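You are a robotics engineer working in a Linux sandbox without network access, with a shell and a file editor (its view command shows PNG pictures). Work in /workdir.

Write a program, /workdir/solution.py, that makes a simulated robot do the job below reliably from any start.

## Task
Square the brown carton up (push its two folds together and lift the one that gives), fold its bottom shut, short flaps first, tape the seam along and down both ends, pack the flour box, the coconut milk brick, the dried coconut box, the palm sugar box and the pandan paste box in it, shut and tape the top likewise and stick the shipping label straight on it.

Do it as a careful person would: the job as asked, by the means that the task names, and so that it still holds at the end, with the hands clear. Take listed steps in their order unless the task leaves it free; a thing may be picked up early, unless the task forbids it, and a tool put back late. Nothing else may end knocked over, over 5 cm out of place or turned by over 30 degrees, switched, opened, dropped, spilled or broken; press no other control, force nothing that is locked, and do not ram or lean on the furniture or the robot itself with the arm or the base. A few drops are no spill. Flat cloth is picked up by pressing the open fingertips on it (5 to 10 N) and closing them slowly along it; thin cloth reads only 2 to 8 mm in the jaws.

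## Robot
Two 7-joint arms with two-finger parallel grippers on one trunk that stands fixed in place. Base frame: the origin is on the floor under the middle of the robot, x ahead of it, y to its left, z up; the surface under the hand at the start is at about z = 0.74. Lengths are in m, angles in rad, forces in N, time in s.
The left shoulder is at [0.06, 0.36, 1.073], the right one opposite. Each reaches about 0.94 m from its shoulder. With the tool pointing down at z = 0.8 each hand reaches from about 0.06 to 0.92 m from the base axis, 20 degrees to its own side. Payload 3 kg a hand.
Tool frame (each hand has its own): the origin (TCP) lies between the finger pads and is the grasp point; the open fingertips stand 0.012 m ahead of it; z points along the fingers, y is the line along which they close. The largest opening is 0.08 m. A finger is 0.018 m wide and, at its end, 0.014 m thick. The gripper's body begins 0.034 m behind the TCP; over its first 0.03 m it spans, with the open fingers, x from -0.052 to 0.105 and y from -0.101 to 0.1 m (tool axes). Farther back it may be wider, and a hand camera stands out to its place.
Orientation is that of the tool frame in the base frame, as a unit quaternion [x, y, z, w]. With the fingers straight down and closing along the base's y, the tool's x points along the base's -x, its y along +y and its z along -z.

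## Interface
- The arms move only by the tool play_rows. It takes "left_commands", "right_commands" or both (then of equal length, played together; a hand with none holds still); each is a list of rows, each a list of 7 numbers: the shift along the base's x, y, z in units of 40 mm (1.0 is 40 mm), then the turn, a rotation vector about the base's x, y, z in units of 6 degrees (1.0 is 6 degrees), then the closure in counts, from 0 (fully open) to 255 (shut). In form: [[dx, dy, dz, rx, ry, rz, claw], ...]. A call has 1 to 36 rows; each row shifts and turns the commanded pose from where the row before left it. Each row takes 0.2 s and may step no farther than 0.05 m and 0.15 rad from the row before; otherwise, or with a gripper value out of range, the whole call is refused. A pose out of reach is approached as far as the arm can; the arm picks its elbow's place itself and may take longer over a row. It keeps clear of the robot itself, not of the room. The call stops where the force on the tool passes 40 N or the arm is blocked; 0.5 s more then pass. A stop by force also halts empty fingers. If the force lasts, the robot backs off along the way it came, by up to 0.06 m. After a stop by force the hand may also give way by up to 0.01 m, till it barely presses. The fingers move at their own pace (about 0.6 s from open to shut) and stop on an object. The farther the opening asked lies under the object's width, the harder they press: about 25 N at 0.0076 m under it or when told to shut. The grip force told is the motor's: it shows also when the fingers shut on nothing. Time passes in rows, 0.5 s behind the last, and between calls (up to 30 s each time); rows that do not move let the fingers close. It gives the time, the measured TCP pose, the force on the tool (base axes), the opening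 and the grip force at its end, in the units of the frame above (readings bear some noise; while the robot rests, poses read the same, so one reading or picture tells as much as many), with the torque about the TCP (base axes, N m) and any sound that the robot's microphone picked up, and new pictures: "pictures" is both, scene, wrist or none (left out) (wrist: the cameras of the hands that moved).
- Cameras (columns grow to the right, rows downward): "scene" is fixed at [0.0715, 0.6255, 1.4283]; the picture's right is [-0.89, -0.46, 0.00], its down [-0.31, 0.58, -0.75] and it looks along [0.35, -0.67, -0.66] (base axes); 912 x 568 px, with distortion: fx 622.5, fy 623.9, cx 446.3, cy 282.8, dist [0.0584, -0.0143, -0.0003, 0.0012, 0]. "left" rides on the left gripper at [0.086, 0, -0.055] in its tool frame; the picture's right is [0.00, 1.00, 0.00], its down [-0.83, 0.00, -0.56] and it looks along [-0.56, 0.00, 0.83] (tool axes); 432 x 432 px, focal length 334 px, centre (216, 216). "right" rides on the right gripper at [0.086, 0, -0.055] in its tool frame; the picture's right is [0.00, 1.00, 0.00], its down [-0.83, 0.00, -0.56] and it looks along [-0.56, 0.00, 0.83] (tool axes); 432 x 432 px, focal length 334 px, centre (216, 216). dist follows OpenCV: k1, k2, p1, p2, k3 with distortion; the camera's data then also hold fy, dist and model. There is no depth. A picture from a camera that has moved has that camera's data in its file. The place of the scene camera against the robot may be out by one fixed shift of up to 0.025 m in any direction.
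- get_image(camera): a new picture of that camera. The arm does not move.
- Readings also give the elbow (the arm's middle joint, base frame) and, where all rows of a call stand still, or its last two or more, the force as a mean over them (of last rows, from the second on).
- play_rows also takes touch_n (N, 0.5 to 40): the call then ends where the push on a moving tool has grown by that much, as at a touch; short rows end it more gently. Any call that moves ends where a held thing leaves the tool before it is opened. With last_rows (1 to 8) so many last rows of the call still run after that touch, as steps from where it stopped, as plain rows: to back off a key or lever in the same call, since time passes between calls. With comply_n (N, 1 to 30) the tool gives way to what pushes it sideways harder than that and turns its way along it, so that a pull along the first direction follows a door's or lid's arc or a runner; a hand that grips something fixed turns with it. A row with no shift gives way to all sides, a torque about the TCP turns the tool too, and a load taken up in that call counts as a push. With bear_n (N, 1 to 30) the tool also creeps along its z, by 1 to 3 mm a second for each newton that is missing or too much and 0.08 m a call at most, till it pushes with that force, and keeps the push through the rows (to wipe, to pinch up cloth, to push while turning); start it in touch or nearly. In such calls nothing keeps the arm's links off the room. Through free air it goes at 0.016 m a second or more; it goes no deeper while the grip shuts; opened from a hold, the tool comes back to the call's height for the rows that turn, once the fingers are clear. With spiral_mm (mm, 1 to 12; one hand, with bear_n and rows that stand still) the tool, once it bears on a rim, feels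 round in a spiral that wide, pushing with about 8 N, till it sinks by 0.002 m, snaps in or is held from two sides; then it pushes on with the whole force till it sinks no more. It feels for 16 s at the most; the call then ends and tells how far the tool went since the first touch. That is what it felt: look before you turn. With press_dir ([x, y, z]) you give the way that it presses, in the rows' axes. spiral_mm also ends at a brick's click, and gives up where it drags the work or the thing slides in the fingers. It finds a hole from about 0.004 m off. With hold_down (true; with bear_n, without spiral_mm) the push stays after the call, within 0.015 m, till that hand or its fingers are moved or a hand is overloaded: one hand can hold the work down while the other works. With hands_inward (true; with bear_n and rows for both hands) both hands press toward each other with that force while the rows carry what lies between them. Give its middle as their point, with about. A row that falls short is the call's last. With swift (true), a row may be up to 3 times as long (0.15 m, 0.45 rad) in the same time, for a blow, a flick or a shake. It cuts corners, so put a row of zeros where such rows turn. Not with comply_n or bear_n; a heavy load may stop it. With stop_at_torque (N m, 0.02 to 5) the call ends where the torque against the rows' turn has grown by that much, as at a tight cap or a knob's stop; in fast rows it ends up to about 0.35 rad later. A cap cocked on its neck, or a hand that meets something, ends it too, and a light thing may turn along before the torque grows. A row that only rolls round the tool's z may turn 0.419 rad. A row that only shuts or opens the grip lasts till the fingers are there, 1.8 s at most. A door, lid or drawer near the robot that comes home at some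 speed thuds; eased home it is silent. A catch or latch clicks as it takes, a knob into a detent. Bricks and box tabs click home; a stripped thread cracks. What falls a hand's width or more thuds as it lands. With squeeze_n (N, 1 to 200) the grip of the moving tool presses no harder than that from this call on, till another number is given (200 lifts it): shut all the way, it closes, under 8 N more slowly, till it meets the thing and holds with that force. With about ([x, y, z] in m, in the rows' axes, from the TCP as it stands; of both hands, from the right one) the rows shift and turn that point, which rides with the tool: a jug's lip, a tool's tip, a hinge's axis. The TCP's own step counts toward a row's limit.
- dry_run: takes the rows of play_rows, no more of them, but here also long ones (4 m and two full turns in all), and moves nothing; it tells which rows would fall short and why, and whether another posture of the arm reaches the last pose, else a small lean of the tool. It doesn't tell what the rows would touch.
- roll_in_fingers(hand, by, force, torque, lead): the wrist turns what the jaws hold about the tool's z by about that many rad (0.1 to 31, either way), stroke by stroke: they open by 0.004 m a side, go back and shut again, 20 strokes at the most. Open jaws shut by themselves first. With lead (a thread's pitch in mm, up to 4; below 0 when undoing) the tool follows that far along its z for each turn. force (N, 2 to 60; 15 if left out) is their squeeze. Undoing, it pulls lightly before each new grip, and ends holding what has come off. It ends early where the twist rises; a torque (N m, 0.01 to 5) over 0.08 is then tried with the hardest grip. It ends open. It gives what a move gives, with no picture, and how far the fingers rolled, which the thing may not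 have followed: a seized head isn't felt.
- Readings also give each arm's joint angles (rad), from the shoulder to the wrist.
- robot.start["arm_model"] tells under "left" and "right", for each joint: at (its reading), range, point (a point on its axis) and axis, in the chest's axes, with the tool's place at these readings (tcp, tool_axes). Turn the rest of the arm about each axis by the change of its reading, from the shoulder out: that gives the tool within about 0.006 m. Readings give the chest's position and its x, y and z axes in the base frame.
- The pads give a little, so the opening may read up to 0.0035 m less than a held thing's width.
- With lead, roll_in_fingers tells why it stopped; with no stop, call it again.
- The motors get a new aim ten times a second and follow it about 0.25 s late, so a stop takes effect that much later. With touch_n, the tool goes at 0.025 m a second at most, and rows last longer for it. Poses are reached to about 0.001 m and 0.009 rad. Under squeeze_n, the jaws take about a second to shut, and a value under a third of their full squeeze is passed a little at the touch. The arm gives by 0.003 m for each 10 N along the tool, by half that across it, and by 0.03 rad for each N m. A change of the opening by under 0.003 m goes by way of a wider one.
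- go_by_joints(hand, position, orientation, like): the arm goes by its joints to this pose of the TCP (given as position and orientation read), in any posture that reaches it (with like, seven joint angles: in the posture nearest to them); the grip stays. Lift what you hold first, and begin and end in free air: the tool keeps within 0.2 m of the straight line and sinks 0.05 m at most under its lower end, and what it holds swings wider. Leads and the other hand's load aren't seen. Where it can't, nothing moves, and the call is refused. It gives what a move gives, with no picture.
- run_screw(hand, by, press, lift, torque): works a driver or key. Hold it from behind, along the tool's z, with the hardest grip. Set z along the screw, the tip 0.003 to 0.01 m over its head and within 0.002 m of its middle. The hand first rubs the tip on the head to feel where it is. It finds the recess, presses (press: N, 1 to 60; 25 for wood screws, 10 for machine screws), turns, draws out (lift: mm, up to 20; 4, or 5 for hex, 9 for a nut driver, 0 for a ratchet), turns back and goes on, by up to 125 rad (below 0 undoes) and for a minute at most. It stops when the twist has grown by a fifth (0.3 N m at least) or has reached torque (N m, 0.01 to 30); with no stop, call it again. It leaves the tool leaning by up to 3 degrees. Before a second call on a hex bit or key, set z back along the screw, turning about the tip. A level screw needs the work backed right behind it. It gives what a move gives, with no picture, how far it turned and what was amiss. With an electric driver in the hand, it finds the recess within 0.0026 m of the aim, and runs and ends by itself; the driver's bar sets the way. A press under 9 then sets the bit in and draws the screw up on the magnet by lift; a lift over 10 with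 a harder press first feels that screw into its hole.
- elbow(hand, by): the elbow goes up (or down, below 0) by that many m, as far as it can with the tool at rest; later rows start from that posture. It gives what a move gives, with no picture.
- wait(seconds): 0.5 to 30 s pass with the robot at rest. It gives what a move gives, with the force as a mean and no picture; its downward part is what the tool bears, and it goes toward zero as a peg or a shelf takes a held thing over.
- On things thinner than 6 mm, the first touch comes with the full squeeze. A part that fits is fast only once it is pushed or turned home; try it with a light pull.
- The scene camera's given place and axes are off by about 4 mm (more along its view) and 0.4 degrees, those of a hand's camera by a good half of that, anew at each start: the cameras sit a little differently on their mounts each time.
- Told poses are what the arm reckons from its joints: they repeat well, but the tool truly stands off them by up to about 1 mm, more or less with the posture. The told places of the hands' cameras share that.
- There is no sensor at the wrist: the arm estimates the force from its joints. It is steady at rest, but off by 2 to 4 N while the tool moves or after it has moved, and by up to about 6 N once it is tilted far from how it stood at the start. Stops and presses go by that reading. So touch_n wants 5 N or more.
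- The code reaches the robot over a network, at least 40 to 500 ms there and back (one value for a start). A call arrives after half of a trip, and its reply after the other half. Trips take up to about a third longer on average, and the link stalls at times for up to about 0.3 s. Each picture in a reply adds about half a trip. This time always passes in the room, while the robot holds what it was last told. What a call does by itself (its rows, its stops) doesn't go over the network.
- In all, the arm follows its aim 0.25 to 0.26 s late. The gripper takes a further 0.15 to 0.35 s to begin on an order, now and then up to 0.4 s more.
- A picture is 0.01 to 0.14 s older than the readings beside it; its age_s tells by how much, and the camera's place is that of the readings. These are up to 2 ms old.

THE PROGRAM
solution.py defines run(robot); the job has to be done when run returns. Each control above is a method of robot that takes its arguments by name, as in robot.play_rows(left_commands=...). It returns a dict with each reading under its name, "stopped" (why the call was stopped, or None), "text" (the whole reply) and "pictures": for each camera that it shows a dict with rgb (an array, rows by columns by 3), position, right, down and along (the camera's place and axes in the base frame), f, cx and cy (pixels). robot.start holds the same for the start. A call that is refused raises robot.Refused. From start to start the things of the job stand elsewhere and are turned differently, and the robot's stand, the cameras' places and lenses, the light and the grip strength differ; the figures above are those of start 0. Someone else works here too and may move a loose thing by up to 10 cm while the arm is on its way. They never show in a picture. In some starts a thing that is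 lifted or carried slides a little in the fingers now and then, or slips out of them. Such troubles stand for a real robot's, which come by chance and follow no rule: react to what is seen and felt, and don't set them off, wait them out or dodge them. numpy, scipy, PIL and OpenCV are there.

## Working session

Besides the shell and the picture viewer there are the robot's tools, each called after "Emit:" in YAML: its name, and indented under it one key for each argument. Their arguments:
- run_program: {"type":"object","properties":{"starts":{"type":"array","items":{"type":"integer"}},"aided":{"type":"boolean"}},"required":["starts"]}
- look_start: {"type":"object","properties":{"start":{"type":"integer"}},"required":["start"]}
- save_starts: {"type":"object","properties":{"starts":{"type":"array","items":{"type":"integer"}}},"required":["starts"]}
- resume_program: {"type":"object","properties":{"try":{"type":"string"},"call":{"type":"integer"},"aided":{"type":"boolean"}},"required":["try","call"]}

Start 0 reads:
clock: 0.0
left_position: [0.4914, 0.3307, 1.0604]
left_orientation: [0.0, 1.0, 0.0, -0.001]
left_ft_force: [0.0, 0.0, 0.0]
left_moment: [0.0, 0.0, 0.0]
left_gripper_width: 0.0799
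left_finger_force: 0.1
left_joint angles: [-0.016, -0.333, 0.08, 2.456, 0.031, 1.021, 0.044]
left_elbow: [0.034, 0.3529, 1.398]
right_position: [0.6167, -0.1632, 1.0562]
right_orientation: [-0.001, 1.0, 0.0, 0.0]
right_ft_force: [0.0, 0.0, 0.0]
right_moment: [0.0, 0.0, 0.0]
right_gripper_width: 0.0799
right_finger_force: 0.0
right_joint angles: [0.243, 0.14, 0.103, 1.93, -0.016, 1.072, 0.351]
right_elbow: [0.1801, -0.322, 1.374]
chest position: [0.0, -0.0001, 1.073]
chest axes: [[1.0, 0.0004, 0.0], [-0.0004, 1.0, 0.0], [0.0, 0.0, 1.0]]
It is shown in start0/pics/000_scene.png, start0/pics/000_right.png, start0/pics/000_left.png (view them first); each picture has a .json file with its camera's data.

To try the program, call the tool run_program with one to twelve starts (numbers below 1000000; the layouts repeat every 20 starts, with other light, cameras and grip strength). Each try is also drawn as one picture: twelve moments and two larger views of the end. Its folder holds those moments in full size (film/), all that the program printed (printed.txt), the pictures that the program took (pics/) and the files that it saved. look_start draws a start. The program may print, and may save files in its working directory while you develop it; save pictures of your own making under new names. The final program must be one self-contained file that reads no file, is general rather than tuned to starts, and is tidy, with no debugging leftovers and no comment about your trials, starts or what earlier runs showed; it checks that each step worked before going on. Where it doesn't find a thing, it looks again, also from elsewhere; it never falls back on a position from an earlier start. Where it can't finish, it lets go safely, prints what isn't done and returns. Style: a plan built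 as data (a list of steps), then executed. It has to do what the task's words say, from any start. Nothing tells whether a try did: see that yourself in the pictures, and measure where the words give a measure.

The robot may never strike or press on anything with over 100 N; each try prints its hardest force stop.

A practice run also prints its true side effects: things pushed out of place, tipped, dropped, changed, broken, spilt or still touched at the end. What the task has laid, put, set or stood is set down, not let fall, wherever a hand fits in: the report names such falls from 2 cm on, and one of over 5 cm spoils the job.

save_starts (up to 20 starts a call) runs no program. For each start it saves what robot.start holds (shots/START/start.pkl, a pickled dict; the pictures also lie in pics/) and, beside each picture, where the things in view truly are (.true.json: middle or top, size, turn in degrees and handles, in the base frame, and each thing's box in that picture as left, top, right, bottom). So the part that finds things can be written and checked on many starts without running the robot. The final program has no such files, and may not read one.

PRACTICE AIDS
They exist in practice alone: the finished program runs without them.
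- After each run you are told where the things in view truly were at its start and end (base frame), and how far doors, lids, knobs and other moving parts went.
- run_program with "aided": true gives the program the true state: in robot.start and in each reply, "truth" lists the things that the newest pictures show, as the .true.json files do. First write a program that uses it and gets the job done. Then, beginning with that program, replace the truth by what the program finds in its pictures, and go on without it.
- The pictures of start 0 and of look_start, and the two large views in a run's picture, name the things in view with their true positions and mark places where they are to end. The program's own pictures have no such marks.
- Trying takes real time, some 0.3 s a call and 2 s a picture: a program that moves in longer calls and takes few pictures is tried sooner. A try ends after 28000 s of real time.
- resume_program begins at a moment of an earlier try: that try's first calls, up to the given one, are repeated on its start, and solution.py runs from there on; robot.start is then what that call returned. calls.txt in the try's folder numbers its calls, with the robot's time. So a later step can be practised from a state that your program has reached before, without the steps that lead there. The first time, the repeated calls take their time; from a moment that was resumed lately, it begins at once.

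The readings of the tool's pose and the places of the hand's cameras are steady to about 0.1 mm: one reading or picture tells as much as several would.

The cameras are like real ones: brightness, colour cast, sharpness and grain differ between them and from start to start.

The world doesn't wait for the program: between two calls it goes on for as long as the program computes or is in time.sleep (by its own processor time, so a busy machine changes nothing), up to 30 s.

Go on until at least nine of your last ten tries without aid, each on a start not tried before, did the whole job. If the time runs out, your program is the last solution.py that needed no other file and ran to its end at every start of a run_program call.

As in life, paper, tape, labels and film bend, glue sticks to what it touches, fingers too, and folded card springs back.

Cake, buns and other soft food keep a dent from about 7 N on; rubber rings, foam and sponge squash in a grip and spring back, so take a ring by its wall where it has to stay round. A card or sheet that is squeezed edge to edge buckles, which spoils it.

```bash
cd /workdir; ls -laR . | head -60; nproc; free -g; python3 -c "import sys,numpy,scipy,cv2,PIL;print(sys.version,numpy.__version__,scipy.__version__,cv2.__version__,PIL.__version__)"
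```

```text
.:
total 16
drwxr-xr-x  4 agent agent 4096 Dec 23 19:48 .
drwxr-xr-x 22 root  root  4096 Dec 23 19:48 ..
drwxr-xr-x  2 agent agent 4096 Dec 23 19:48 pics
drwxr-xr-x  3 agent agent 4096 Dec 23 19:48 start0

./pics:
total 8
drwxr-xr-x 2 agent agent 4096 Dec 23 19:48 .
drwxr-xr-x 4 agent agent 4096 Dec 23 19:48 ..

./start0:
total 12
drwxr-xr-x 3 agent agent 4096 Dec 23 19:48 .
drwxr-xr-x 4 agent agent 4096 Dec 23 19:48 ..
drwxr-xr-x 2 agent agent 4096 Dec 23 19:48 pics

./start0/pics:
total 1256
drwxr-xr-x 2 agent agent   4096 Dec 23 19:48 .
drwxr-xr-x 3 agent agent   4096 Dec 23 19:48 ..
-rw-r--r-- 1 agent agent    196 Jan  1  1970 000_left.json
-rw-r--r-- 1 agent agent 277308 Jan  1  1970 000_left.png
-rw-r--r-- 1 agent agent    197 Jan  1  1970 000_right.json
-rw-r--r-- 1 agent agent 240393 Jan  1  1970 000_right.png
-rw-r--r-- 1 agent agent    277 Jan  1  1970 000_scene.json
-rw-r--r-- 1 agent agent 743728 Jan  1  1970 000_scene.png
2
               total        used        free      shared  buff/cache   available
Mem:               3           0           3           0           0           3
Swap:              0           0           0
3.13.15 (main, Aug  5 2026, 12:25:43) [GCC 15.3.0] 2.3.5 1.16.1 4.12.0 12.3.0
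```

View /workdir/start0/pics/000_scene.png

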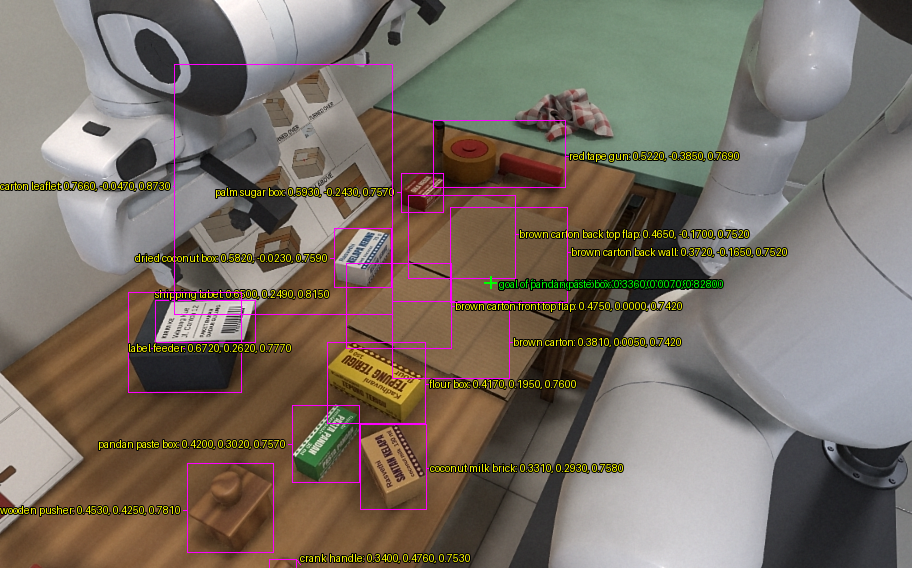

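View /workdir/start0/pics/000_left.png

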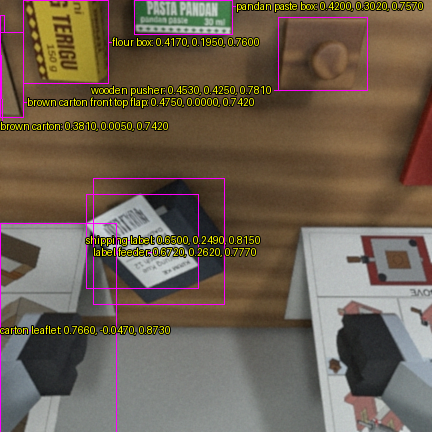

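View /workdir/start0/pics/000_right.png

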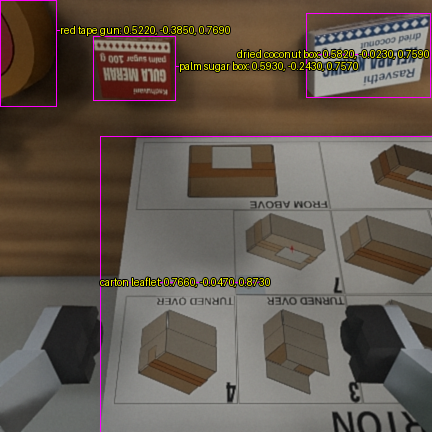

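Emit:
save_starts:
  starts: [0,1,2,3,4,5,6,7,8,9,10,11,12,13,14,15,16,17,18,19]

```text
shots/0: start.pkl, pics/000_scene.true.json, pics/000_right.true.json, pics/000_left.true.json
shots/1: start.pkl, pics/000_scene.true.json, pics/000_right.true.json, pics/000_left.true.json
shots/2: start.pkl, pics/000_scene.true.json, pics/000_right.true.json, pics/000_left.true.json
shots/3: start.pkl, pics/000_scene.true.json, pics/000_right.true.json, pics/000_left.true.json
shots/4: start.pkl, pics/000_scene.true.json, pics/000_right.true.json, pics/000_left.true.json
shots/5: start.pkl, pics/000_scene.true.json, pics/000_right.true.json, pics/000_left.true.json
shots/6: start.pkl, pics/000_scene.true.json, pics/000_right.true.json, pics/000_left.true.json
shots/7: start.pkl, pics/000_scene.true.json, pics/000_right.true.json, pics/000_left.true.json
shots/8: start.pkl, pics/000_scene.true.json, pics/000_right.true.json, pics/000_left.true.json
shots/9: start.pkl, pics/000_scene.true.json, pics/000_right.true.json, pics/000_left.true.json
shots/10: start.pkl, pics/000_scene.true.json, pics/000_right.true.json, pics/000_left.true.json
shots/11: start.pkl, pics/000_scene.true.json, pics/000_right.true.json, pics/000_left.true.json
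shots/12: start.pkl, pics/000_scene.true.json, pics/000_right.true.json, pics/000_left.true.json
shots/13: start.pkl, pics/000_scene.true.json, pics/000_right.true.json, pics/000_left.true.json
shots/14: start.pkl, pics/000_scene.true.json, pics/000_right.true.json, pics/000_left.true.json
shots/15: start.pkl, pics/000_scene.true.json, pics/000_right.true.json, pics/000_left.true.json
shots/16: start.pkl, pics/000_scene.true.json, pics/000_right.true.json, pics/000_left.true.json
shots/17: start.pkl, pics/000_scene.true.json, pics/000_right.true.json, pics/000_left.true.json
shots/18: start.pkl, pics/000_scene.true.json, pics/000_right.true.json, pics/000_left.true.json
shots/19: start.pkl, pics/000_scene.true.json, pics/000_right.true.json, pics/000_left.true.json
```

```bash
cd /workdir; cat start0/pics/*.json; echo; ls shots shots/0 shots/0/*; cat shots/0/*scene*.true.json shots/0/pics/*scene*.true.json
```

```text
{"position": [0.4059, 0.3298, 1.1157], "right": [-0.0006, 1.0, -0.0001], "down": [0.8285, 0.0006, 0.5601], "along": [0.5601, 0.0002, -0.8285], "f": 333.7, "cx": 216.0, "cy": 216.0, "age_s": 0.046}{"position": [0.5303, -0.1632, 1.1113], "right": [-0.0005, 1.0, -0.0001], "down": [0.8276, 0.0005, 0.5613], "along": [0.5612, 0.0002, -0.8276], "f": 333.7, "cx": 216.0, "cy": 216.0, "age_s": 0.041}{"position": [0.0715, 0.6255, 1.4283], "right": [-0.8857, -0.4643, 0.0], "down": [-0.3066, 0.5848, -0.751], "along": [0.3487, -0.6651, -0.6603], "f": 622.5, "cx": 446.3, "cy": 282.8, "fy": 623.9, "dist": [0.0584, -0.0143, -0.0003, 0.0012, 0], "model": "radial", "age_s": 0.064}
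shots/0/start.pkl

shots:
0
1
10
11
12
13
14
15
16
17
18
19
2
3
4
5
6
7
8
9

shots/0:
pics
start.pkl

shots/0/pics:
000_left.json
000_left.png
000_left.true.json
000_right.json
000_right.png
000_right.true.json
000_scene.json
000_scene.png
000_scene.true.json
{"time_s": 0.0, "things": [{"name": "brown carton", "centre": [0.381, 0.005, 0.742], "size": [0.24, 0.101, 0.004], "yaw": -93.0, "tilt": 0, "foot_top_z": [0.74, 0.743], "box": [392, 301, 509, 378]}, {"name": "flour box", "centre": [0.417, 0.195, 0.76], "size": [0.12, 0.055, 0.04], "yaw": -4.0, "tilt": 0, "foot_top_z": [0.74, 0.78], "box": [327, 342, 425, 423]}, {"name": "brown carton inside", "top": [0.336, 0.007, 0.828], "size": [0.228, 0.158], "yaw": -93.0}, {"name": "coconut milk brick", "centre": [0.331, 0.293, 0.758], "size": [0.08, 0.05, 0.036], "yaw": -34.0, "tilt": 0, "foot_top_z": [0.74, 0.776], "box": [360, 424, 426, 509]}, {"name": "dried coconut box", "centre": [0.582, -0.023, 0.759], "size": [0.1, 0.055, 0.038], "yaw": -81.0, "tilt": 0, "foot_top_z": [0.74, 0.778], "box": [334, 228, 391, 287]}, {"name": "palm sugar box", "centre": [0.593, -0.243, 0.757], "size": [0.07, 0.052, 0.034], "yaw": -92.0, "tilt": 0, "foot_top_z": [0.74, 0.774], "box": [401, 173, 443, 212]}, {"name": "pandan paste box", "centre": [0.42, 0.302, 0.757], "size": [0.085, 0.034, 0.034], "yaw": 89.0, "tilt": 0, "foot_top_z": [0.74, 0.774], "box": [292, 405, 359, 482]}, {"name": "shipping label", "centre": [0.65, 0.249, 0.815], "size": [0.076, 0.114, 0.0], "yaw": -60.0, "tilt": 0, "foot_top_z": [0.814, 0.816], "box": [155, 300, 255, 342]}, {"name": "carton leaflet", "centre": [0.766, -0.047, 0.873], "size": [0.42, 0.193, 0.265], "yaw": -90.0, "tilt": 0, "foot_top_z": [0.74, 1.005], "box": [174, 64, 392, 314]}, {"name": "wooden pusher",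 "centre": [0.453, 0.425, 0.781], "size": [0.068, 0.058, 0.082], "yaw": -90.0, "tilt": 0, "foot_top_z": [0.74, 0.822], "box": [187, 463, 273, 552]}, {"name": "brown carton back top flap", "centre": [0.465, -0.17, 0.752], "handles": [[0.5, -0.172, 0.752]], "moves": "turns", "axis": [0.06, 1.0, 0.0], "pivot": [0.422, -0.168, 0.752], "now": 0.0, "shut_open": [90.0, 0.0], "box": [408, 195, 515, 278]}, {"name": "label feeder", "centre": [0.672, 0.262, 0.777], "size": [0.12, 0.118, 0.075], "yaw": -60.0, "tilt": 0, "foot_top_z": [0.74, 0.815], "box": [128, 292, 241, 392]}, {"name": "red tape gun", "centre": [0.522, -0.385, 0.769], "size": [0.307, 0.125, 0.058], "yaw": -2.0, "tilt": 0, "foot_top_z": [0.74, 0.798], "handles": [[0.428, -0.4, 0.769]], "box": [433, 120, 565, 187]}, {"name": "crank handle", "centre": [0.34, 0.476, 0.753], "size": [0.081, 0.027, 0.069], "yaw": 0.0, "tilt": 88, "foot_top_z": [0.735, 0.77], "box": [269, 559, 296, 574]}, {"name": "brown carton front top flap", "centre": [0.475, 0.0, 0.742], "handles": [[0.509, -0.002, 0.742]], "moves": "turns", "axis": [-0.06, -1.0, 0.0], "pivot": [0.432, 0.002, 0.742], "now": 0.0, "shut_open": [90.0, 0.0], "box": [346, 263, 451, 348]}, {"name": "brown carton back wall", "centre": [0.372, -0.165, 0.752], "moves": "turns", "axis": [-1.0, 0.06, 0.0], "pivot": [0.365, -0.285, 0.75], "now": 178.0, "shut_open": [90.0, 0.0], "box": [450, 207, 567, 302]}]}cat: 'shots/0/*scene*.true.json': No such file or directory
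```

```bash
cd /workdir; python3 -c "
import pickle,json
d=pickle.load(open('shots/0/start.pkl','rb'))
for k,v in d.items():
    if k=='pictures':
        for c,p in v.items(): print(c,{a:(b.shape if a=='rgb' else b) for a,b in p.items()})
    else: print(k,':',v)
"
python3 - <<'E'
import json,glob
for s in range(20):
    T={}
    for c in ['scene','left','right']:
        for t in json.load(open(f'/workdir/shots/{s}/pics/000_{c}.true.json'))['things']: T[t['name']]=t
    print('---',s, json.load(open(f'/workdir/shots/{s}/pics/000_scene.json'))['position'])
    for n,t in sorted(T.items()):
        if 'flap' in n or 'wall' in n: continue
        print('  ',n,t.get('centre',t.get('top')),t.get('size'),t.get('yaw'),t.get('handles',''))
E
```

```text
stopped : None
text : clock: 0.0
left_position: [0.4914, 0.3307, 1.0604]
left_orientation: [0.0, 1.0, 0.0, -0.001]
left_ft_force: [0.0, 0.0, 0.0]
left_moment: [0.0, 0.0, 0.0]
left_gripper_width: 0.0799
left_finger_force: 0.1
left_joint angles: [-0.016, -0.333, 0.08, 2.456, 0.031, 1.021, 0.044]
left_elbow: [0.034, 0.3529, 1.398]
right_position: [0.6167, -0.1632, 1.0562]
right_orientation: [-0.001, 1.0, 0.0, 0.0]
right_ft_force: [0.0, 0.0, 0.0]
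right_moment: [0.0, 0.0, 0.0]
right_gripper_width: 0.0799
right_finger_force: 0.0
right_joint angles: [0.243, 0.14, 0.103, 1.93, -0.016, 1.072, 0.351]
right_elbow: [0.1801, -0.322, 1.374]
chest position: [0.0, -0.0001, 1.073]
chest axes: [[1.0, 0.0004, 0.0], [-0.0004, 1.0, 0.0], [0.0, 0.0, 1.0]]
clock : 0.0
left_position : [0.4914, 0.3307, 1.0604]
left_orientation : [0.0, 1.0, 0.0, -0.001]
left_ft_force : [0.0, 0.0, 0.0]
left_moment : [0.0, 0.0, 0.0]
left_gripper_width : 0.0799
left_finger_force : 0.1
left_joint angles : [-0.016, -0.333, 0.08, 2.456, 0.031, 1.021, 0.044]
left_elbow : [0.034, 0.3529, 1.398]
right_position : [0.6167, -0.1632, 1.0562]
right_orientation : [-0.001, 1.0, 0.0, 0.0]
right_ft_force : [0.0, 0.0, 0.0]
right_moment : [0.0, 0.0, 0.0]
right_gripper_width : 0.0799
right_finger_force : 0.0
right_joint angles : [0.243, 0.14, 0.103, 1.93, -0.016, 1.072, 0.351]
right_elbow : [0.1801, -0.322, 1.374]
chest position : [0.0, -0.0001, 1.073]
chest axes : [[1.0, 0.0004, 0.0], [-0.0004, 1.0, 0.0], [0.0, 0.0, 1.0]]
scene {'position': array([0.0715, 0.6255, 1.4283]), 'right': array([-0.8857, -0.4643,  0.    ]), 'down': array([-0.3066,  0.5848, -0.751 ]), 'along': array([ 0.3487, -0.6651, -0.6603]), 'f': 622.5, 'cx': 446.3, 'cy': 282.8, 'fy': 623.9, 'dist': array([ 0.0584, -0.0143, -0.0003,  0.0012,  0.    ]), 'model': 'radial', 'age_s': 0.064, 'rgb': (568, 912, 3)}
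right {'position': array([ 0.5303, -0.1632,  1.1113]), 'right': array([-5.e-04,  1.e+00, -1.e-04]), 'down': array([8.276e-01, 5.000e-04, 5.613e-01]), 'along': array([ 5.612e-01,  2.000e-04, -8.276e-01]), 'f': 333.7, 'cx': 216.0, 'cy': 216.0, 'age_s': 0.041, 'rgb': (432, 432, 3)}
left {'position': array([0.4059, 0.3298, 1.1157]), 'right': array([-6.e-04,  1.e+00, -1.e-04]), 'down': array([8.285e-01, 6.000e-04, 5.601e-01]), 'along': array([ 5.601e-01,  2.000e-04, -8.285e-01]), 'f': 333.7, 'cx': 216.0, 'cy': 216.0, 'age_s': 0.046, 'rgb': (432, 432, 3)}
arm_model : {'left': {'at': [-0.01623, -0.33406, 0.08081, 2.4555, 0.03107, 1.02049, 0.04416], 'range': [[-2.86234, 2.86234], [-1.72788, 1.72788], [-2.86234, 2.86234], [0.10472, 3.03687], [-2.86234, 2.86234], [-0.57596, 3.12414], [-3.64774, 2.07694]], 'point': [[0.06, 0.36, 0.0], [0.06, 0.36, 0.0], [-0.0436, 0.3583, 0.2985], [0.0342, 0.3529, 0.3255], [0.404, 0.3342, 0.1945], [0.404, 0.3342, 0.1945], [0.4918, 0.3303, 0.0874]], 'axis': [[0.0, 0.0, -1.0], [-0.0163, 0.9999, 0.0], [0.3278, 0.0053, -0.9447], [0.06, 0.9979, 0.0264], [-0.8509, 0.0373, 0.524], [0.0437, 0.999, -0.0001], [0.0012, 0.0, 1.0]], 'slides': [False, False, False, False, False, False, False], 'tcp': [0.4917, 0.3303, -0.0126], 'tool_axes': [[-1.0, -0.0004, 0.0012], [-0.0004, 1.0, 0.0], [-0.0012, 0.0, -1.0]]}, 'right': {'at': [0.2419, 0.1398, 0.10228, 1.93068, -0.01623, 1.07181, 0.35029], 'range': [[-2.86234, 2.86234], [-1.72788, 1.72788], [-2.86234, 2.86234], [0.10472, 3.03687], [-2.86234, 2.86234], [-0.57596, 3.12414], [-3.64774, 2.07694]], 'point': [[0.06, -0.36, 0.0], [0.06, -0.36, 0.0], [0.1027, -0.3495, 0.3129], [0.1796, -0.3218, 0.3015], [0.5338, -0.1936, 0.1902], [0.5338, -0.1936, 0.1902], [0.6165, -0.1634, 0.0832]], 'axis': [[0.0, 0.0, 1.0], [-0.2395, 0.9709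, 0.0], [0.1352, 0.0334, 0.9903], [-0.3364, 0.9416, 0.0142], [0.8247, 0.3018, -0.4784], [-0.3437, 0.9391, -0.0001], [0.0002, 0.0, -1.0]], 'slides': [False, False, False, False, False, False, False], 'tcp': [0.6165, -0.1634, -0.0168], 'tool_axes': [[-1.0, -0.0006, -0.0002], [-0.0006, 1.0, 0.0], [0.0002, 0.0, -1.0]]}}
--- 0 [0.0715, 0.6255, 1.4283]
   brown carton [0.381, 0.005, 0.742] [0.24, 0.101, 0.004] -93.0 
   brown carton inside [0.336, 0.007, 0.828] [0.228, 0.158] -93.0 
   carton leaflet [0.766, -0.047, 0.873] [0.42, 0.193, 0.265] -90.0 
   coconut milk brick [0.331, 0.293, 0.758] [0.08, 0.05, 0.036] -34.0 
   crank handle [0.34, 0.476, 0.753] [0.081, 0.027, 0.069] 0.0 
   dried coconut box [0.582, -0.023, 0.759] [0.1, 0.055, 0.038] -81.0 
   flour box [0.417, 0.195, 0.76] [0.12, 0.055, 0.04] -4.0 
   label feeder [0.672, 0.262, 0.777] [0.12, 0.118, 0.075] -60.0 
   palm sugar box [0.593, -0.243, 0.757] [0.07, 0.052, 0.034] -92.0 
   pandan paste box [0.42, 0.302, 0.757] [0.085, 0.034, 0.034] 89.0 
   red tape gun [0.522, -0.385, 0.769] [0.307, 0.125, 0.058] -2.0 [[0.428, -0.4, 0.769]]
   shipping label [0.65, 0.249, 0.815] [0.076, 0.114, 0.0] -60.0 
   wooden pusher [0.453, 0.425, 0.781] [0.068, 0.058, 0.082] -90.0 
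--- 1 [0.1116, 0.6796, 1.3655]
   brown carton [0.393, -0.028, 0.742] [0.24, 0.101, 0.004] -77.0 
   brown carton inside [0.349, -0.037, 0.828] [0.228, 0.158] -77.0 
   coconut milk brick [0.408, 0.327, 0.758] [0.08, 0.05, 0.036] -126.0 
   dried coconut box [0.617, -0.024, 0.759] [0.1, 0.055, 0.038] -64.0 
   flour box [0.439, 0.188, 0.76] [0.12, 0.055, 0.04] 25.0 
   label feeder [0.645, 0.302, 0.777] [0.12, 0.118, 0.075] -74.0 
   palm sugar box [0.624, -0.247, 0.757] [0.07, 0.052, 0.034] 1.0 
   pandan paste box [0.576, 0.156, 0.757] [0.085, 0.034, 0.034] 167.0 
   red tape gun [0.457, -0.384, 0.769] [0.307, 0.125, 0.058] 11.0 [[0.368, -0.419, 0.769]]
   shipping label [0.62, 0.295, 0.815] [0.076, 0.114, 0.0] -74.0 
   wooden pusher [0.453, 0.425, 0.781] [0.068, 0.058, 0.082] -90.0 
--- 2 [0.1157, 0.6098, 1.3403]
   brown carton [0.464, -0.042, 0.742] [0.24, 0.101, 0.004] -83.0 
   brown carton inside [0.42, -0.048, 0.828] [0.228, 0.158] -83.0 
   coconut milk brick [0.408, 0.23, 0.758] [0.08, 0.05, 0.036] -1.0 
   dried coconut box [0.673, 0.016, 0.759] [0.1, 0.055, 0.038] -109.0 
   flour box [0.399, 0.133, 0.76] [0.12, 0.055, 0.04] -7.0 
   palm sugar box [0.685, -0.123, 0.757] [0.07, 0.052, 0.034] 75.0 
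   pandan paste box [0.525, 0.168, 0.757] [0.085, 0.034, 0.034] -59.0 
   shipping label [0.659, 0.205, 0.815] [0.076, 0.114, 0.0] -119.0 
   wooden pusher [0.503, 0.375, 0.781] [0.068, 0.058, 0.082] -90.0 
--- 3 [0.1016, 0.1186, 1.6937]
   brown carton [0.433, -0.05, 0.742] [0.24, 0.101, 0.004] -90.0 
   brown carton inside [0.388, -0.05, 0.828] [0.228, 0.158] -90.0 
   carton leaflet [0.782, -0.135, 0.873] [0.42, 0.193, 0.265] -90.0 
   coconut milk brick [0.622, 0.135, 0.758] [0.08, 0.05, 0.036] 12.0 
   dried coconut box [0.621, -0.005, 0.759] [0.1, 0.055, 0.038] -92.0 
   flour box [0.314, 0.239, 0.76] [0.12, 0.055, 0.04] -96.0 
   label feeder [0.579, 0.24, 0.777] [0.12, 0.118, 0.075] -90.0 
   palm sugar box [0.613, -0.292, 0.757] [0.07, 0.052, 0.034] 107.0 
   pandan paste box [0.458, 0.262, 0.757] [0.085, 0.034, 0.034] -138.0 
   red tape gun [0.462, -0.476, 0.769] [0.307, 0.125, 0.058] 10.0 [[0.373, -0.509, 0.769]]
   shipping label [0.553, 0.24, 0.815] [0.076, 0.114, 0.0] -90.0 
   wooden pusher [0.453, 0.375, 0.781] [0.068, 0.058, 0.082] -90.0 
--- 4 [0.0731, 0.5396, 1.368]
   brown carton [0.518, -0.103, 0.742] [0.24, 0.101, 0.004] -90.0 
   brown carton inside [0.473, -0.103, 0.828] [0.228, 0.158] -90.0 
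   carton leaflet [0.932, -0.185, 0.873] [0.42, 0.193, 0.265] -90.0 
   coconut milk brick [0.492, 0.274, 0.758] [0.08, 0.05, 0.036] -14.0 
   crank handle [0.49, 0.376, 0.753] [0.081, 0.027, 0.069] 0.0 
   dried coconut box [0.75, 0.028, 0.759] [0.1, 0.055, 0.038] -112.0 
   flour box [0.556, 0.106, 0.76] [0.12, 0.055, 0.04] 20.0 
   palm sugar box [0.741, -0.165, 0.757] [0.07, 0.052, 0.034] 2.0 
   pandan paste box [0.663, 0.21, 0.757] [0.085, 0.034, 0.034] -151.0 
   shipping label [0.79, 0.185, 0.815] [0.076, 0.114, 0.0] -59.0 
   wooden pusher [0.603, 0.325, 0.781] [0.068, 0.058, 0.082] -90.0 
--- 5 [0.336, -0.527, 1.5158]
   brown carton [0.533, 0.0, 0.742] [0.24, 0.101, 0.004] -90.0 
   brown carton inside [0.488, 0.0, 0.828] [0.228, 0.158] -90.0 
   coconut milk brick [0.47, 0.333, 0.758] [0.08, 0.05, 0.036] -83.0 
   crank handle [0.44, 0.476, 0.753] [0.081, 0.027, 0.069] 0.0 
   dried coconut box [0.721, 0.045, 0.759] [0.1, 0.055, 0.038] -92.0 
   flour box [0.493, 0.22, 0.76] [0.12, 0.055, 0.04] 167.0 
   label feeder [0.679, 0.29, 0.777] [0.12, 0.118, 0.075] -90.0 
   palm sugar box [0.729, -0.176, 0.757] [0.07, 0.052, 0.034] 72.0 
   pandan paste box [0.602, 0.15, 0.757] [0.085, 0.034, 0.034] -180.0 
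   shipping label [0.653, 0.29, 0.815] [0.076, 0.114, 0.0] -90.0 
   wooden pusher [0.553, 0.425, 0.781] [0.068, 0.058, 0.082] -90.0 
--- 6 [0.289, -0.8487, 1.1006]
   brown carton inside [0.388, -0.05, 0.828] [0.228, 0.158] -90.0 
   carton leaflet [0.782, -0.135, 0.873] [0.42, 0.193, 0.265] -90.0 
   coconut milk brick [0.299, 0.288, 0.758] [0.08, 0.05, 0.036] 44.0 
   dried coconut box [0.621, -0.005, 0.759] [0.1, 0.055, 0.038] -92.0 
   flour box [0.414, 0.133, 0.76] [0.12, 0.055, 0.04] 173.0 
   label feeder [0.579, 0.24, 0.777] [0.12, 0.118, 0.075] -90.0 
   palm sugar box [0.621, -0.245, 0.757] [0.07, 0.052, 0.034] -87.0 
   pandan paste box [0.406, 0.226, 0.757] [0.085, 0.034, 0.034] 31.0 
   red tape gun [0.462, -0.476, 0.769] [0.307, 0.125, 0.058] 10.0 [[0.373, -0.509, 0.769]]
   shipping label [0.553, 0.24, 0.815] [0.076, 0.114, 0.0] -90.0 
   wooden pusher [0.453, 0.375, 0.781] [0.068, 0.058, 0.082] -90.0 
--- 7 [0.3157, -0.085, 1.742]
   brown carton inside [0.388, -0.046, 0.828] [0.228, 0.158] -93.0 
   carton leaflet [0.827, -0.112, 0.873] [0.42, 0.193, 0.265] -89.0 
   coconut milk brick [0.472, 0.273, 0.758] [0.08, 0.05, 0.036] 147.0 
   crank handle [0.39, 0.426, 0.753] [0.081, 0.027, 0.069] 0.0 
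   dried coconut box [0.663, -0.008, 0.759] [0.1, 0.055, 0.038] -99.0 
   flour box [0.463, 0.167, 0.76] [0.12, 0.055, 0.04] 174.0 
   label feeder [0.644, 0.258, 0.777] [0.12, 0.118, 0.075] -105.0 
   palm sugar box [0.662, -0.243, 0.757] [0.07, 0.052, 0.034] -94.0 
   pandan paste box [0.644, 0.097, 0.757] [0.085, 0.034, 0.034] -15.0 
   shipping label [0.619, 0.264, 0.815] [0.076, 0.114, 0.0] -105.0 
   wooden pusher [0.503, 0.375, 0.781] [0.068, 0.058, 0.082] -90.0 
--- 8 [0.2358, -0.7111, 1.4008]
   brown carton [0.583, -0.1, 0.742] [0.24, 0.101, 0.004] -90.0 
   brown carton inside [0.538, -0.1, 0.828] [0.228, 0.158] -90.0 
   coconut milk brick [0.461, 0.242, 0.758] [0.08, 0.05, 0.036] 30.0 
   dried coconut box [0.771, -0.055, 0.759] [0.1, 0.055, 0.038] -92.0 
   flour box [0.577, 0.158, 0.76] [0.12, 0.055, 0.04] 115.0 
   label feeder [0.729, 0.19, 0.777] [0.12, 0.118, 0.075] -90.0 
   palm sugar box [0.771, -0.295, 0.757] [0.07, 0.052, 0.034] -87.0 
   pandan paste box [0.711, 0.087, 0.757] [0.085, 0.034, 0.034] -15.0 
   shipping label [0.703, 0.19, 0.815] [0.076, 0.114, 0.0] -90.0 
   wooden pusher [0.603, 0.325, 0.781] [0.068, 0.058, 0.082] -90.0 
--- 9 [-0.0321, -0.8066, 1.73]
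   brown carton [0.456, -0.053, 0.742] [0.24, 0.101, 0.004] -80.0 
   brown carton inside [0.412, -0.06, 0.828] [0.228, 0.158] -80.0 
   carton leaflet [0.832, -0.135, 0.873] [0.42, 0.193, 0.265] -90.0 
   coconut milk brick [0.385, 0.15, 0.758] [0.08, 0.05, 0.036] 106.0 
   dried coconut box [0.651, 0.03, 0.759] [0.1, 0.055, 0.038] 95.0 
   flour box [0.497, 0.225, 0.76] [0.12, 0.055, 0.04] -72.0 
   label feeder [0.636, 0.244, 0.777] [0.12, 0.118, 0.075] -85.0 
   palm sugar box [0.682, -0.292, 0.757] [0.07, 0.052, 0.034] -72.0 
   pandan paste box [0.609, 0.131, 0.757] [0.085, 0.034, 0.034] -15.0 
   shipping label [0.61, 0.242, 0.815] [0.076, 0.114, 0.0] -85.0 
   wooden pusher [0.503, 0.375, 0.781] [0.068, 0.058, 0.082] -90.0 
--- 10 [0.2174, 0.613, 1.4578]
   brown carton [0.382, -0.046, 0.742] [0.24, 0.101, 0.004] -79.0 
   brown carton inside [0.338, -0.055, 0.828] [0.228, 0.158] -79.0 
   coconut milk brick [0.302, 0.239, 0.758] [0.08, 0.05, 0.036] -61.0 
   dried coconut box [0.591, 0.019, 0.759] [0.1, 0.055, 0.038] -94.0 
   flour box [0.351, 0.126, 0.76] [0.12, 0.055, 0.04] 179.0 
   label feeder [0.605, 0.176, 0.777] [0.12, 0.118, 0.075] -100.0 
   palm sugar box [0.633, -0.125, 0.757] [0.07, 0.052, 0.034] -95.0 
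   pandan paste box [0.496, 0.25, 0.757] [0.085, 0.034, 0.034] -80.0 
   shipping label [0.58, 0.18, 0.815] [0.076, 0.114, 0.0] -100.0 
--- 11 [0.3074, -0.7001, 1.458]
   brown carton inside [0.409, -0.099, 0.828] [0.228, 0.158] -82.0 
   coconut milk brick [0.412, 0.171, 0.758] [0.08, 0.05, 0.036] -177.0 
   dried coconut box [0.667, -0.128, 0.759] [0.1, 0.055, 0.038] 86.0 
   flour box [0.471, 0.083, 0.76] [0.12, 0.055, 0.04] 179.0 
   label feeder [0.717, 0.17, 0.777] [0.12, 0.118, 0.075] -116.0 
   palm sugar box [0.673, -0.342, 0.757] [0.07, 0.052, 0.034] -172.0 
   pandan paste box [0.545, 0.182, 0.757] [0.085, 0.034, 0.034] -120.0 
   shipping label [0.694, 0.182, 0.815] [0.076, 0.114, 0.0] -116.0 
   wooden pusher [0.503, 0.325, 0.781] [0.068, 0.058, 0.082] -90.0 
--- 12 [-0.0037, 0.6568, 1.4309]
   brown carton [0.403, 0.055, 0.742] [0.24, 0.101, 0.004] -80.0 
   brown carton inside [0.359, 0.047, 0.828] [0.228, 0.158] -80.0 
   coconut milk brick [0.356, 0.318, 0.758] [0.08, 0.05, 0.036] -100.0 
   crank handle [0.39, 0.476, 0.753] [0.081, 0.027, 0.069] 0.0 
   dried coconut box [0.612, 0.059, 0.759] [0.1, 0.055, 0.038] -108.0 
   flour box [0.529, 0.267, 0.76] [0.12, 0.055, 0.04] 115.0 
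   palm sugar box [0.642, -0.208, 0.757] [0.07, 0.052, 0.034] 137.0 
   pandan paste box [0.433, 0.357, 0.757] [0.085, 0.034, 0.034] -94.0 
   shipping label [0.669, 0.308, 0.815] [0.076, 0.114, 0.0] -120.0 
   wooden pusher [0.503, 0.425, 0.781] [0.068, 0.058, 0.082] -90.0 
--- 13 [0.1244, -1.0221, 1.4936]
   brown carton inside [0.484, -0.062, 0.828] [0.228, 0.158] -95.0 
   coconut milk brick [0.435, 0.283, 0.758] [0.08, 0.05, 0.036] -148.0 
   dried coconut box [0.732, 0.083, 0.759] [0.1, 0.055, 0.038] -84.0 
   flour box [0.435, 0.137, 0.76] [0.12, 0.055, 0.04] -23.0 
   label feeder [0.66, 0.24, 0.777] [0.12, 0.118, 0.075] -94.0 
   palm sugar box [0.717, -0.248, 0.757] [0.07, 0.052, 0.034] 24.0 
   pandan paste box [0.538, 0.247, 0.757] [0.085, 0.034, 0.034] -115.0 
   shipping label [0.634, 0.242, 0.815] [0.076, 0.114, 0.0] -94.0 
   wooden pusher [0.553, 0.375, 0.781] [0.068, 0.058, 0.082] -90.0 
--- 14 [0.2489, -0.4543, 1.5773]
   brown carton [0.464, -0.006, 0.742] [0.24, 0.101, 0.004] -79.0 
   brown carton inside [0.42, -0.015, 0.828] [0.228, 0.158] -79.0 
   coconut milk brick [0.459, 0.33, 0.758] [0.08, 0.05, 0.036] 8.0 
   crank handle [0.441, 0.476, 0.753] [0.081, 0.027, 0.069] 0.0 
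   dried coconut box [0.688, 0.101, 0.759] [0.1, 0.055, 0.038] -10.0 
   flour box [0.453, 0.178, 0.76] [0.12, 0.055, 0.04] 2.0 
   label feeder [0.672, 0.311, 0.777] [0.12, 0.118, 0.075] -84.0 
   palm sugar box [0.681, -0.007, 0.757] [0.07, 0.052, 0.034] -171.0 
   pandan paste box [0.561, 0.221, 0.757] [0.085, 0.034, 0.034] -71.0 
   shipping label [0.646, 0.308, 0.815] [0.076, 0.114, 0.0] -84.0 
   wooden pusher [0.553, 0.425, 0.781] [0.068, 0.058, 0.082] -90.0 
--- 15 [0.1264, -0.7422, 1.7707]
   brown carton [0.422, 0.001, 0.742] [0.24, 0.101, 0.004] -88.0 
   brown carton inside [0.378, -0.001, 0.828] [0.228, 0.158] -88.0 
   carton leaflet [0.822, -0.096, 0.873] [0.42, 0.193, 0.265] -91.0 
   coconut milk brick [0.4, 0.323, 0.758] [0.08, 0.05, 0.036] -96.0 
   dried coconut box [0.61, 0.089, 0.759] [0.1, 0.055, 0.038] -82.0 
   flour box [0.41, 0.194, 0.76] [0.12, 0.055, 0.04] -149.0 
   palm sugar box [0.668, -0.136, 0.757] [0.07, 0.052, 0.034] -88.0 
   pandan paste box [0.599, 0.252, 0.757] [0.085, 0.034, 0.034] 89.0 
   shipping label [0.688, 0.222, 0.815] [0.076, 0.114, 0.0] -88.0 
   wooden pusher [0.503, 0.425, 0.781] [0.068, 0.058, 0.082] -90.0 
--- 16 [0.1241, -0.6078, 1.5627]
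   brown carton inside [0.392, -0.098, 0.828] [0.228, 0.158] -92.0 
   carton leaflet [0.777, -0.179, 0.873] [0.42, 0.193, 0.265] -90.0 
   coconut milk brick [0.363, 0.185, 0.758] [0.08, 0.05, 0.036] 46.0 
   dried coconut box [0.614, -0.023, 0.759] [0.1, 0.055, 0.038] -104.0 
   flour box [0.407, 0.086, 0.76] [0.12, 0.055, 0.04] 8.0 
   label feeder [0.708, 0.133, 0.777] [0.12, 0.118, 0.075] -51.0 
   palm sugar box [0.621, -0.345, 0.757] [0.07, 0.052, 0.034] 18.0 
   press leaflet [0.792, -0.245, 1.383] [0.42, 0.193, 0.265] -90.0 
   shipping label [0.688, 0.117, 0.815] [0.076, 0.114, 0.0] -51.0 
   wooden pusher [0.453, 0.325, 0.781] [0.068, 0.058, 0.082] -90.0 
--- 17 [0.2884, -0.7034, 1.4064]
   brown carton [0.393, -0.054, 0.742] [0.24, 0.101, 0.004] -89.0 
   brown carton inside [0.349, -0.055, 0.828] [0.228, 0.158] -89.0 
   carton leaflet [0.774, -0.145, 0.873] [0.42, 0.193, 0.265] -89.0 
   coconut milk brick [0.341, 0.321, 0.758] [0.08, 0.05, 0.036] 39.0 
   dried coconut box [0.596, -0.058, 0.759] [0.1, 0.055, 0.038] 99.0 
   flour box [0.337, 0.182, 0.76] [0.12, 0.055, 0.04] -13.0 
   label feeder [0.59, 0.274, 0.777] [0.12, 0.118, 0.075] -63.0 
   palm sugar box [0.581, -0.235, 0.757] [0.07, 0.052, 0.034] -80.0 
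   pandan paste box [0.465, 0.214, 0.757] [0.085, 0.034, 0.034] -90.0 
   shipping label [0.567, 0.262, 0.815] [0.076, 0.114, 0.0] -63.0 
   wooden pusher [0.453, 0.375, 0.781] [0.068, 0.058, 0.082] -90.0 
--- 18 [-0.049, -0.8977, 1.5717]
   brown carton [0.531, -0.1, 0.742] [0.24, 0.101, 0.004] -88.0 
   brown carton inside [0.486, -0.101, 0.828] [0.228, 0.158] -88.0 
   coconut milk brick [0.468, 0.105, 0.758] [0.08, 0.05, 0.036] 115.0 
   crank handle [0.49, 0.376, 0.753] [0.081, 0.027, 0.069] 0.0 
   dried coconut box [0.778, -0.045, 0.759] [0.1, 0.055, 0.038] -89.0 
   flour box [0.605, 0.11, 0.76] [0.12, 0.055, 0.04] -105.0 
   palm sugar box [0.747, -0.16, 0.757] [0.07, 0.052, 0.034] -101.0 
   pandan paste box [0.518, 0.242, 0.757] [0.085, 0.034, 0.034] 15.0 
   shipping label [0.742, 0.184, 0.815] [0.076, 0.114, 0.0] -97.0 
   wooden pusher [0.603, 0.325, 0.781] [0.068, 0.058, 0.082] -90.0 
--- 19 [0.2194, 0.0678, 1.767]
   brown carton [0.428, -0.069, 0.742] [0.24, 0.101, 0.004] -78.0 
   brown carton inside [0.384, -0.078, 0.828] [0.228, 0.158] -78.0 
   carton leaflet [0.779, -0.113, 0.873] [0.42, 0.193, 0.265] -90.0 
   coconut milk brick [0.344, 0.301, 0.758] [0.08, 0.05, 0.036] -98.0 
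   crank handle [0.34, 0.426, 0.753] [0.081, 0.027, 0.069] 0.0 
   dried coconut box [0.618, 0.044, 0.759] [0.1, 0.055, 0.038] 98.0 
   flour box [0.382, 0.12, 0.76] [0.12, 0.055, 0.04] 167.0 
   grater frame [0.523, 0.61, 0.812] [0.2, 0.16, 0.144] -90.0 
   label feeder [0.6, 0.257, 0.777] [0.12, 0.118, 0.075] -104.0 
   palm sugar box [0.639, -0.223, 0.757] [0.07, 0.052, 0.034] 92.0 
   pandan paste box [0.47, 0.244, 0.757] [0.085, 0.034, 0.034] 116.0 
   red tape gun [0.494, -0.42, 0.769] [0.307, 0.125, 0.058] 9.0 [[0.404, -0.452, 0.769]]
   shipping label [0.575, 0.264, 0.815] [0.076, 0.114, 0.0] -104.0 
   wooden pusher [0.453, 0.375, 0.781] [0.068, 0.058, 0.082] -90.0 
```

```bash
cd /workdir; python3 - <<'E'
from PIL import Image
for g in range(5):
    W=Image.new('RGB',(912*2,568*2))
    for i in range(4):
        W.paste(Image.open(f'shots/{g*4+i}/pics/000_scene.png'),((i%2)*912,(i//2)*568))
    W.save(f'pics/scenes{g}.png')
E
```

```text
(no output)
```

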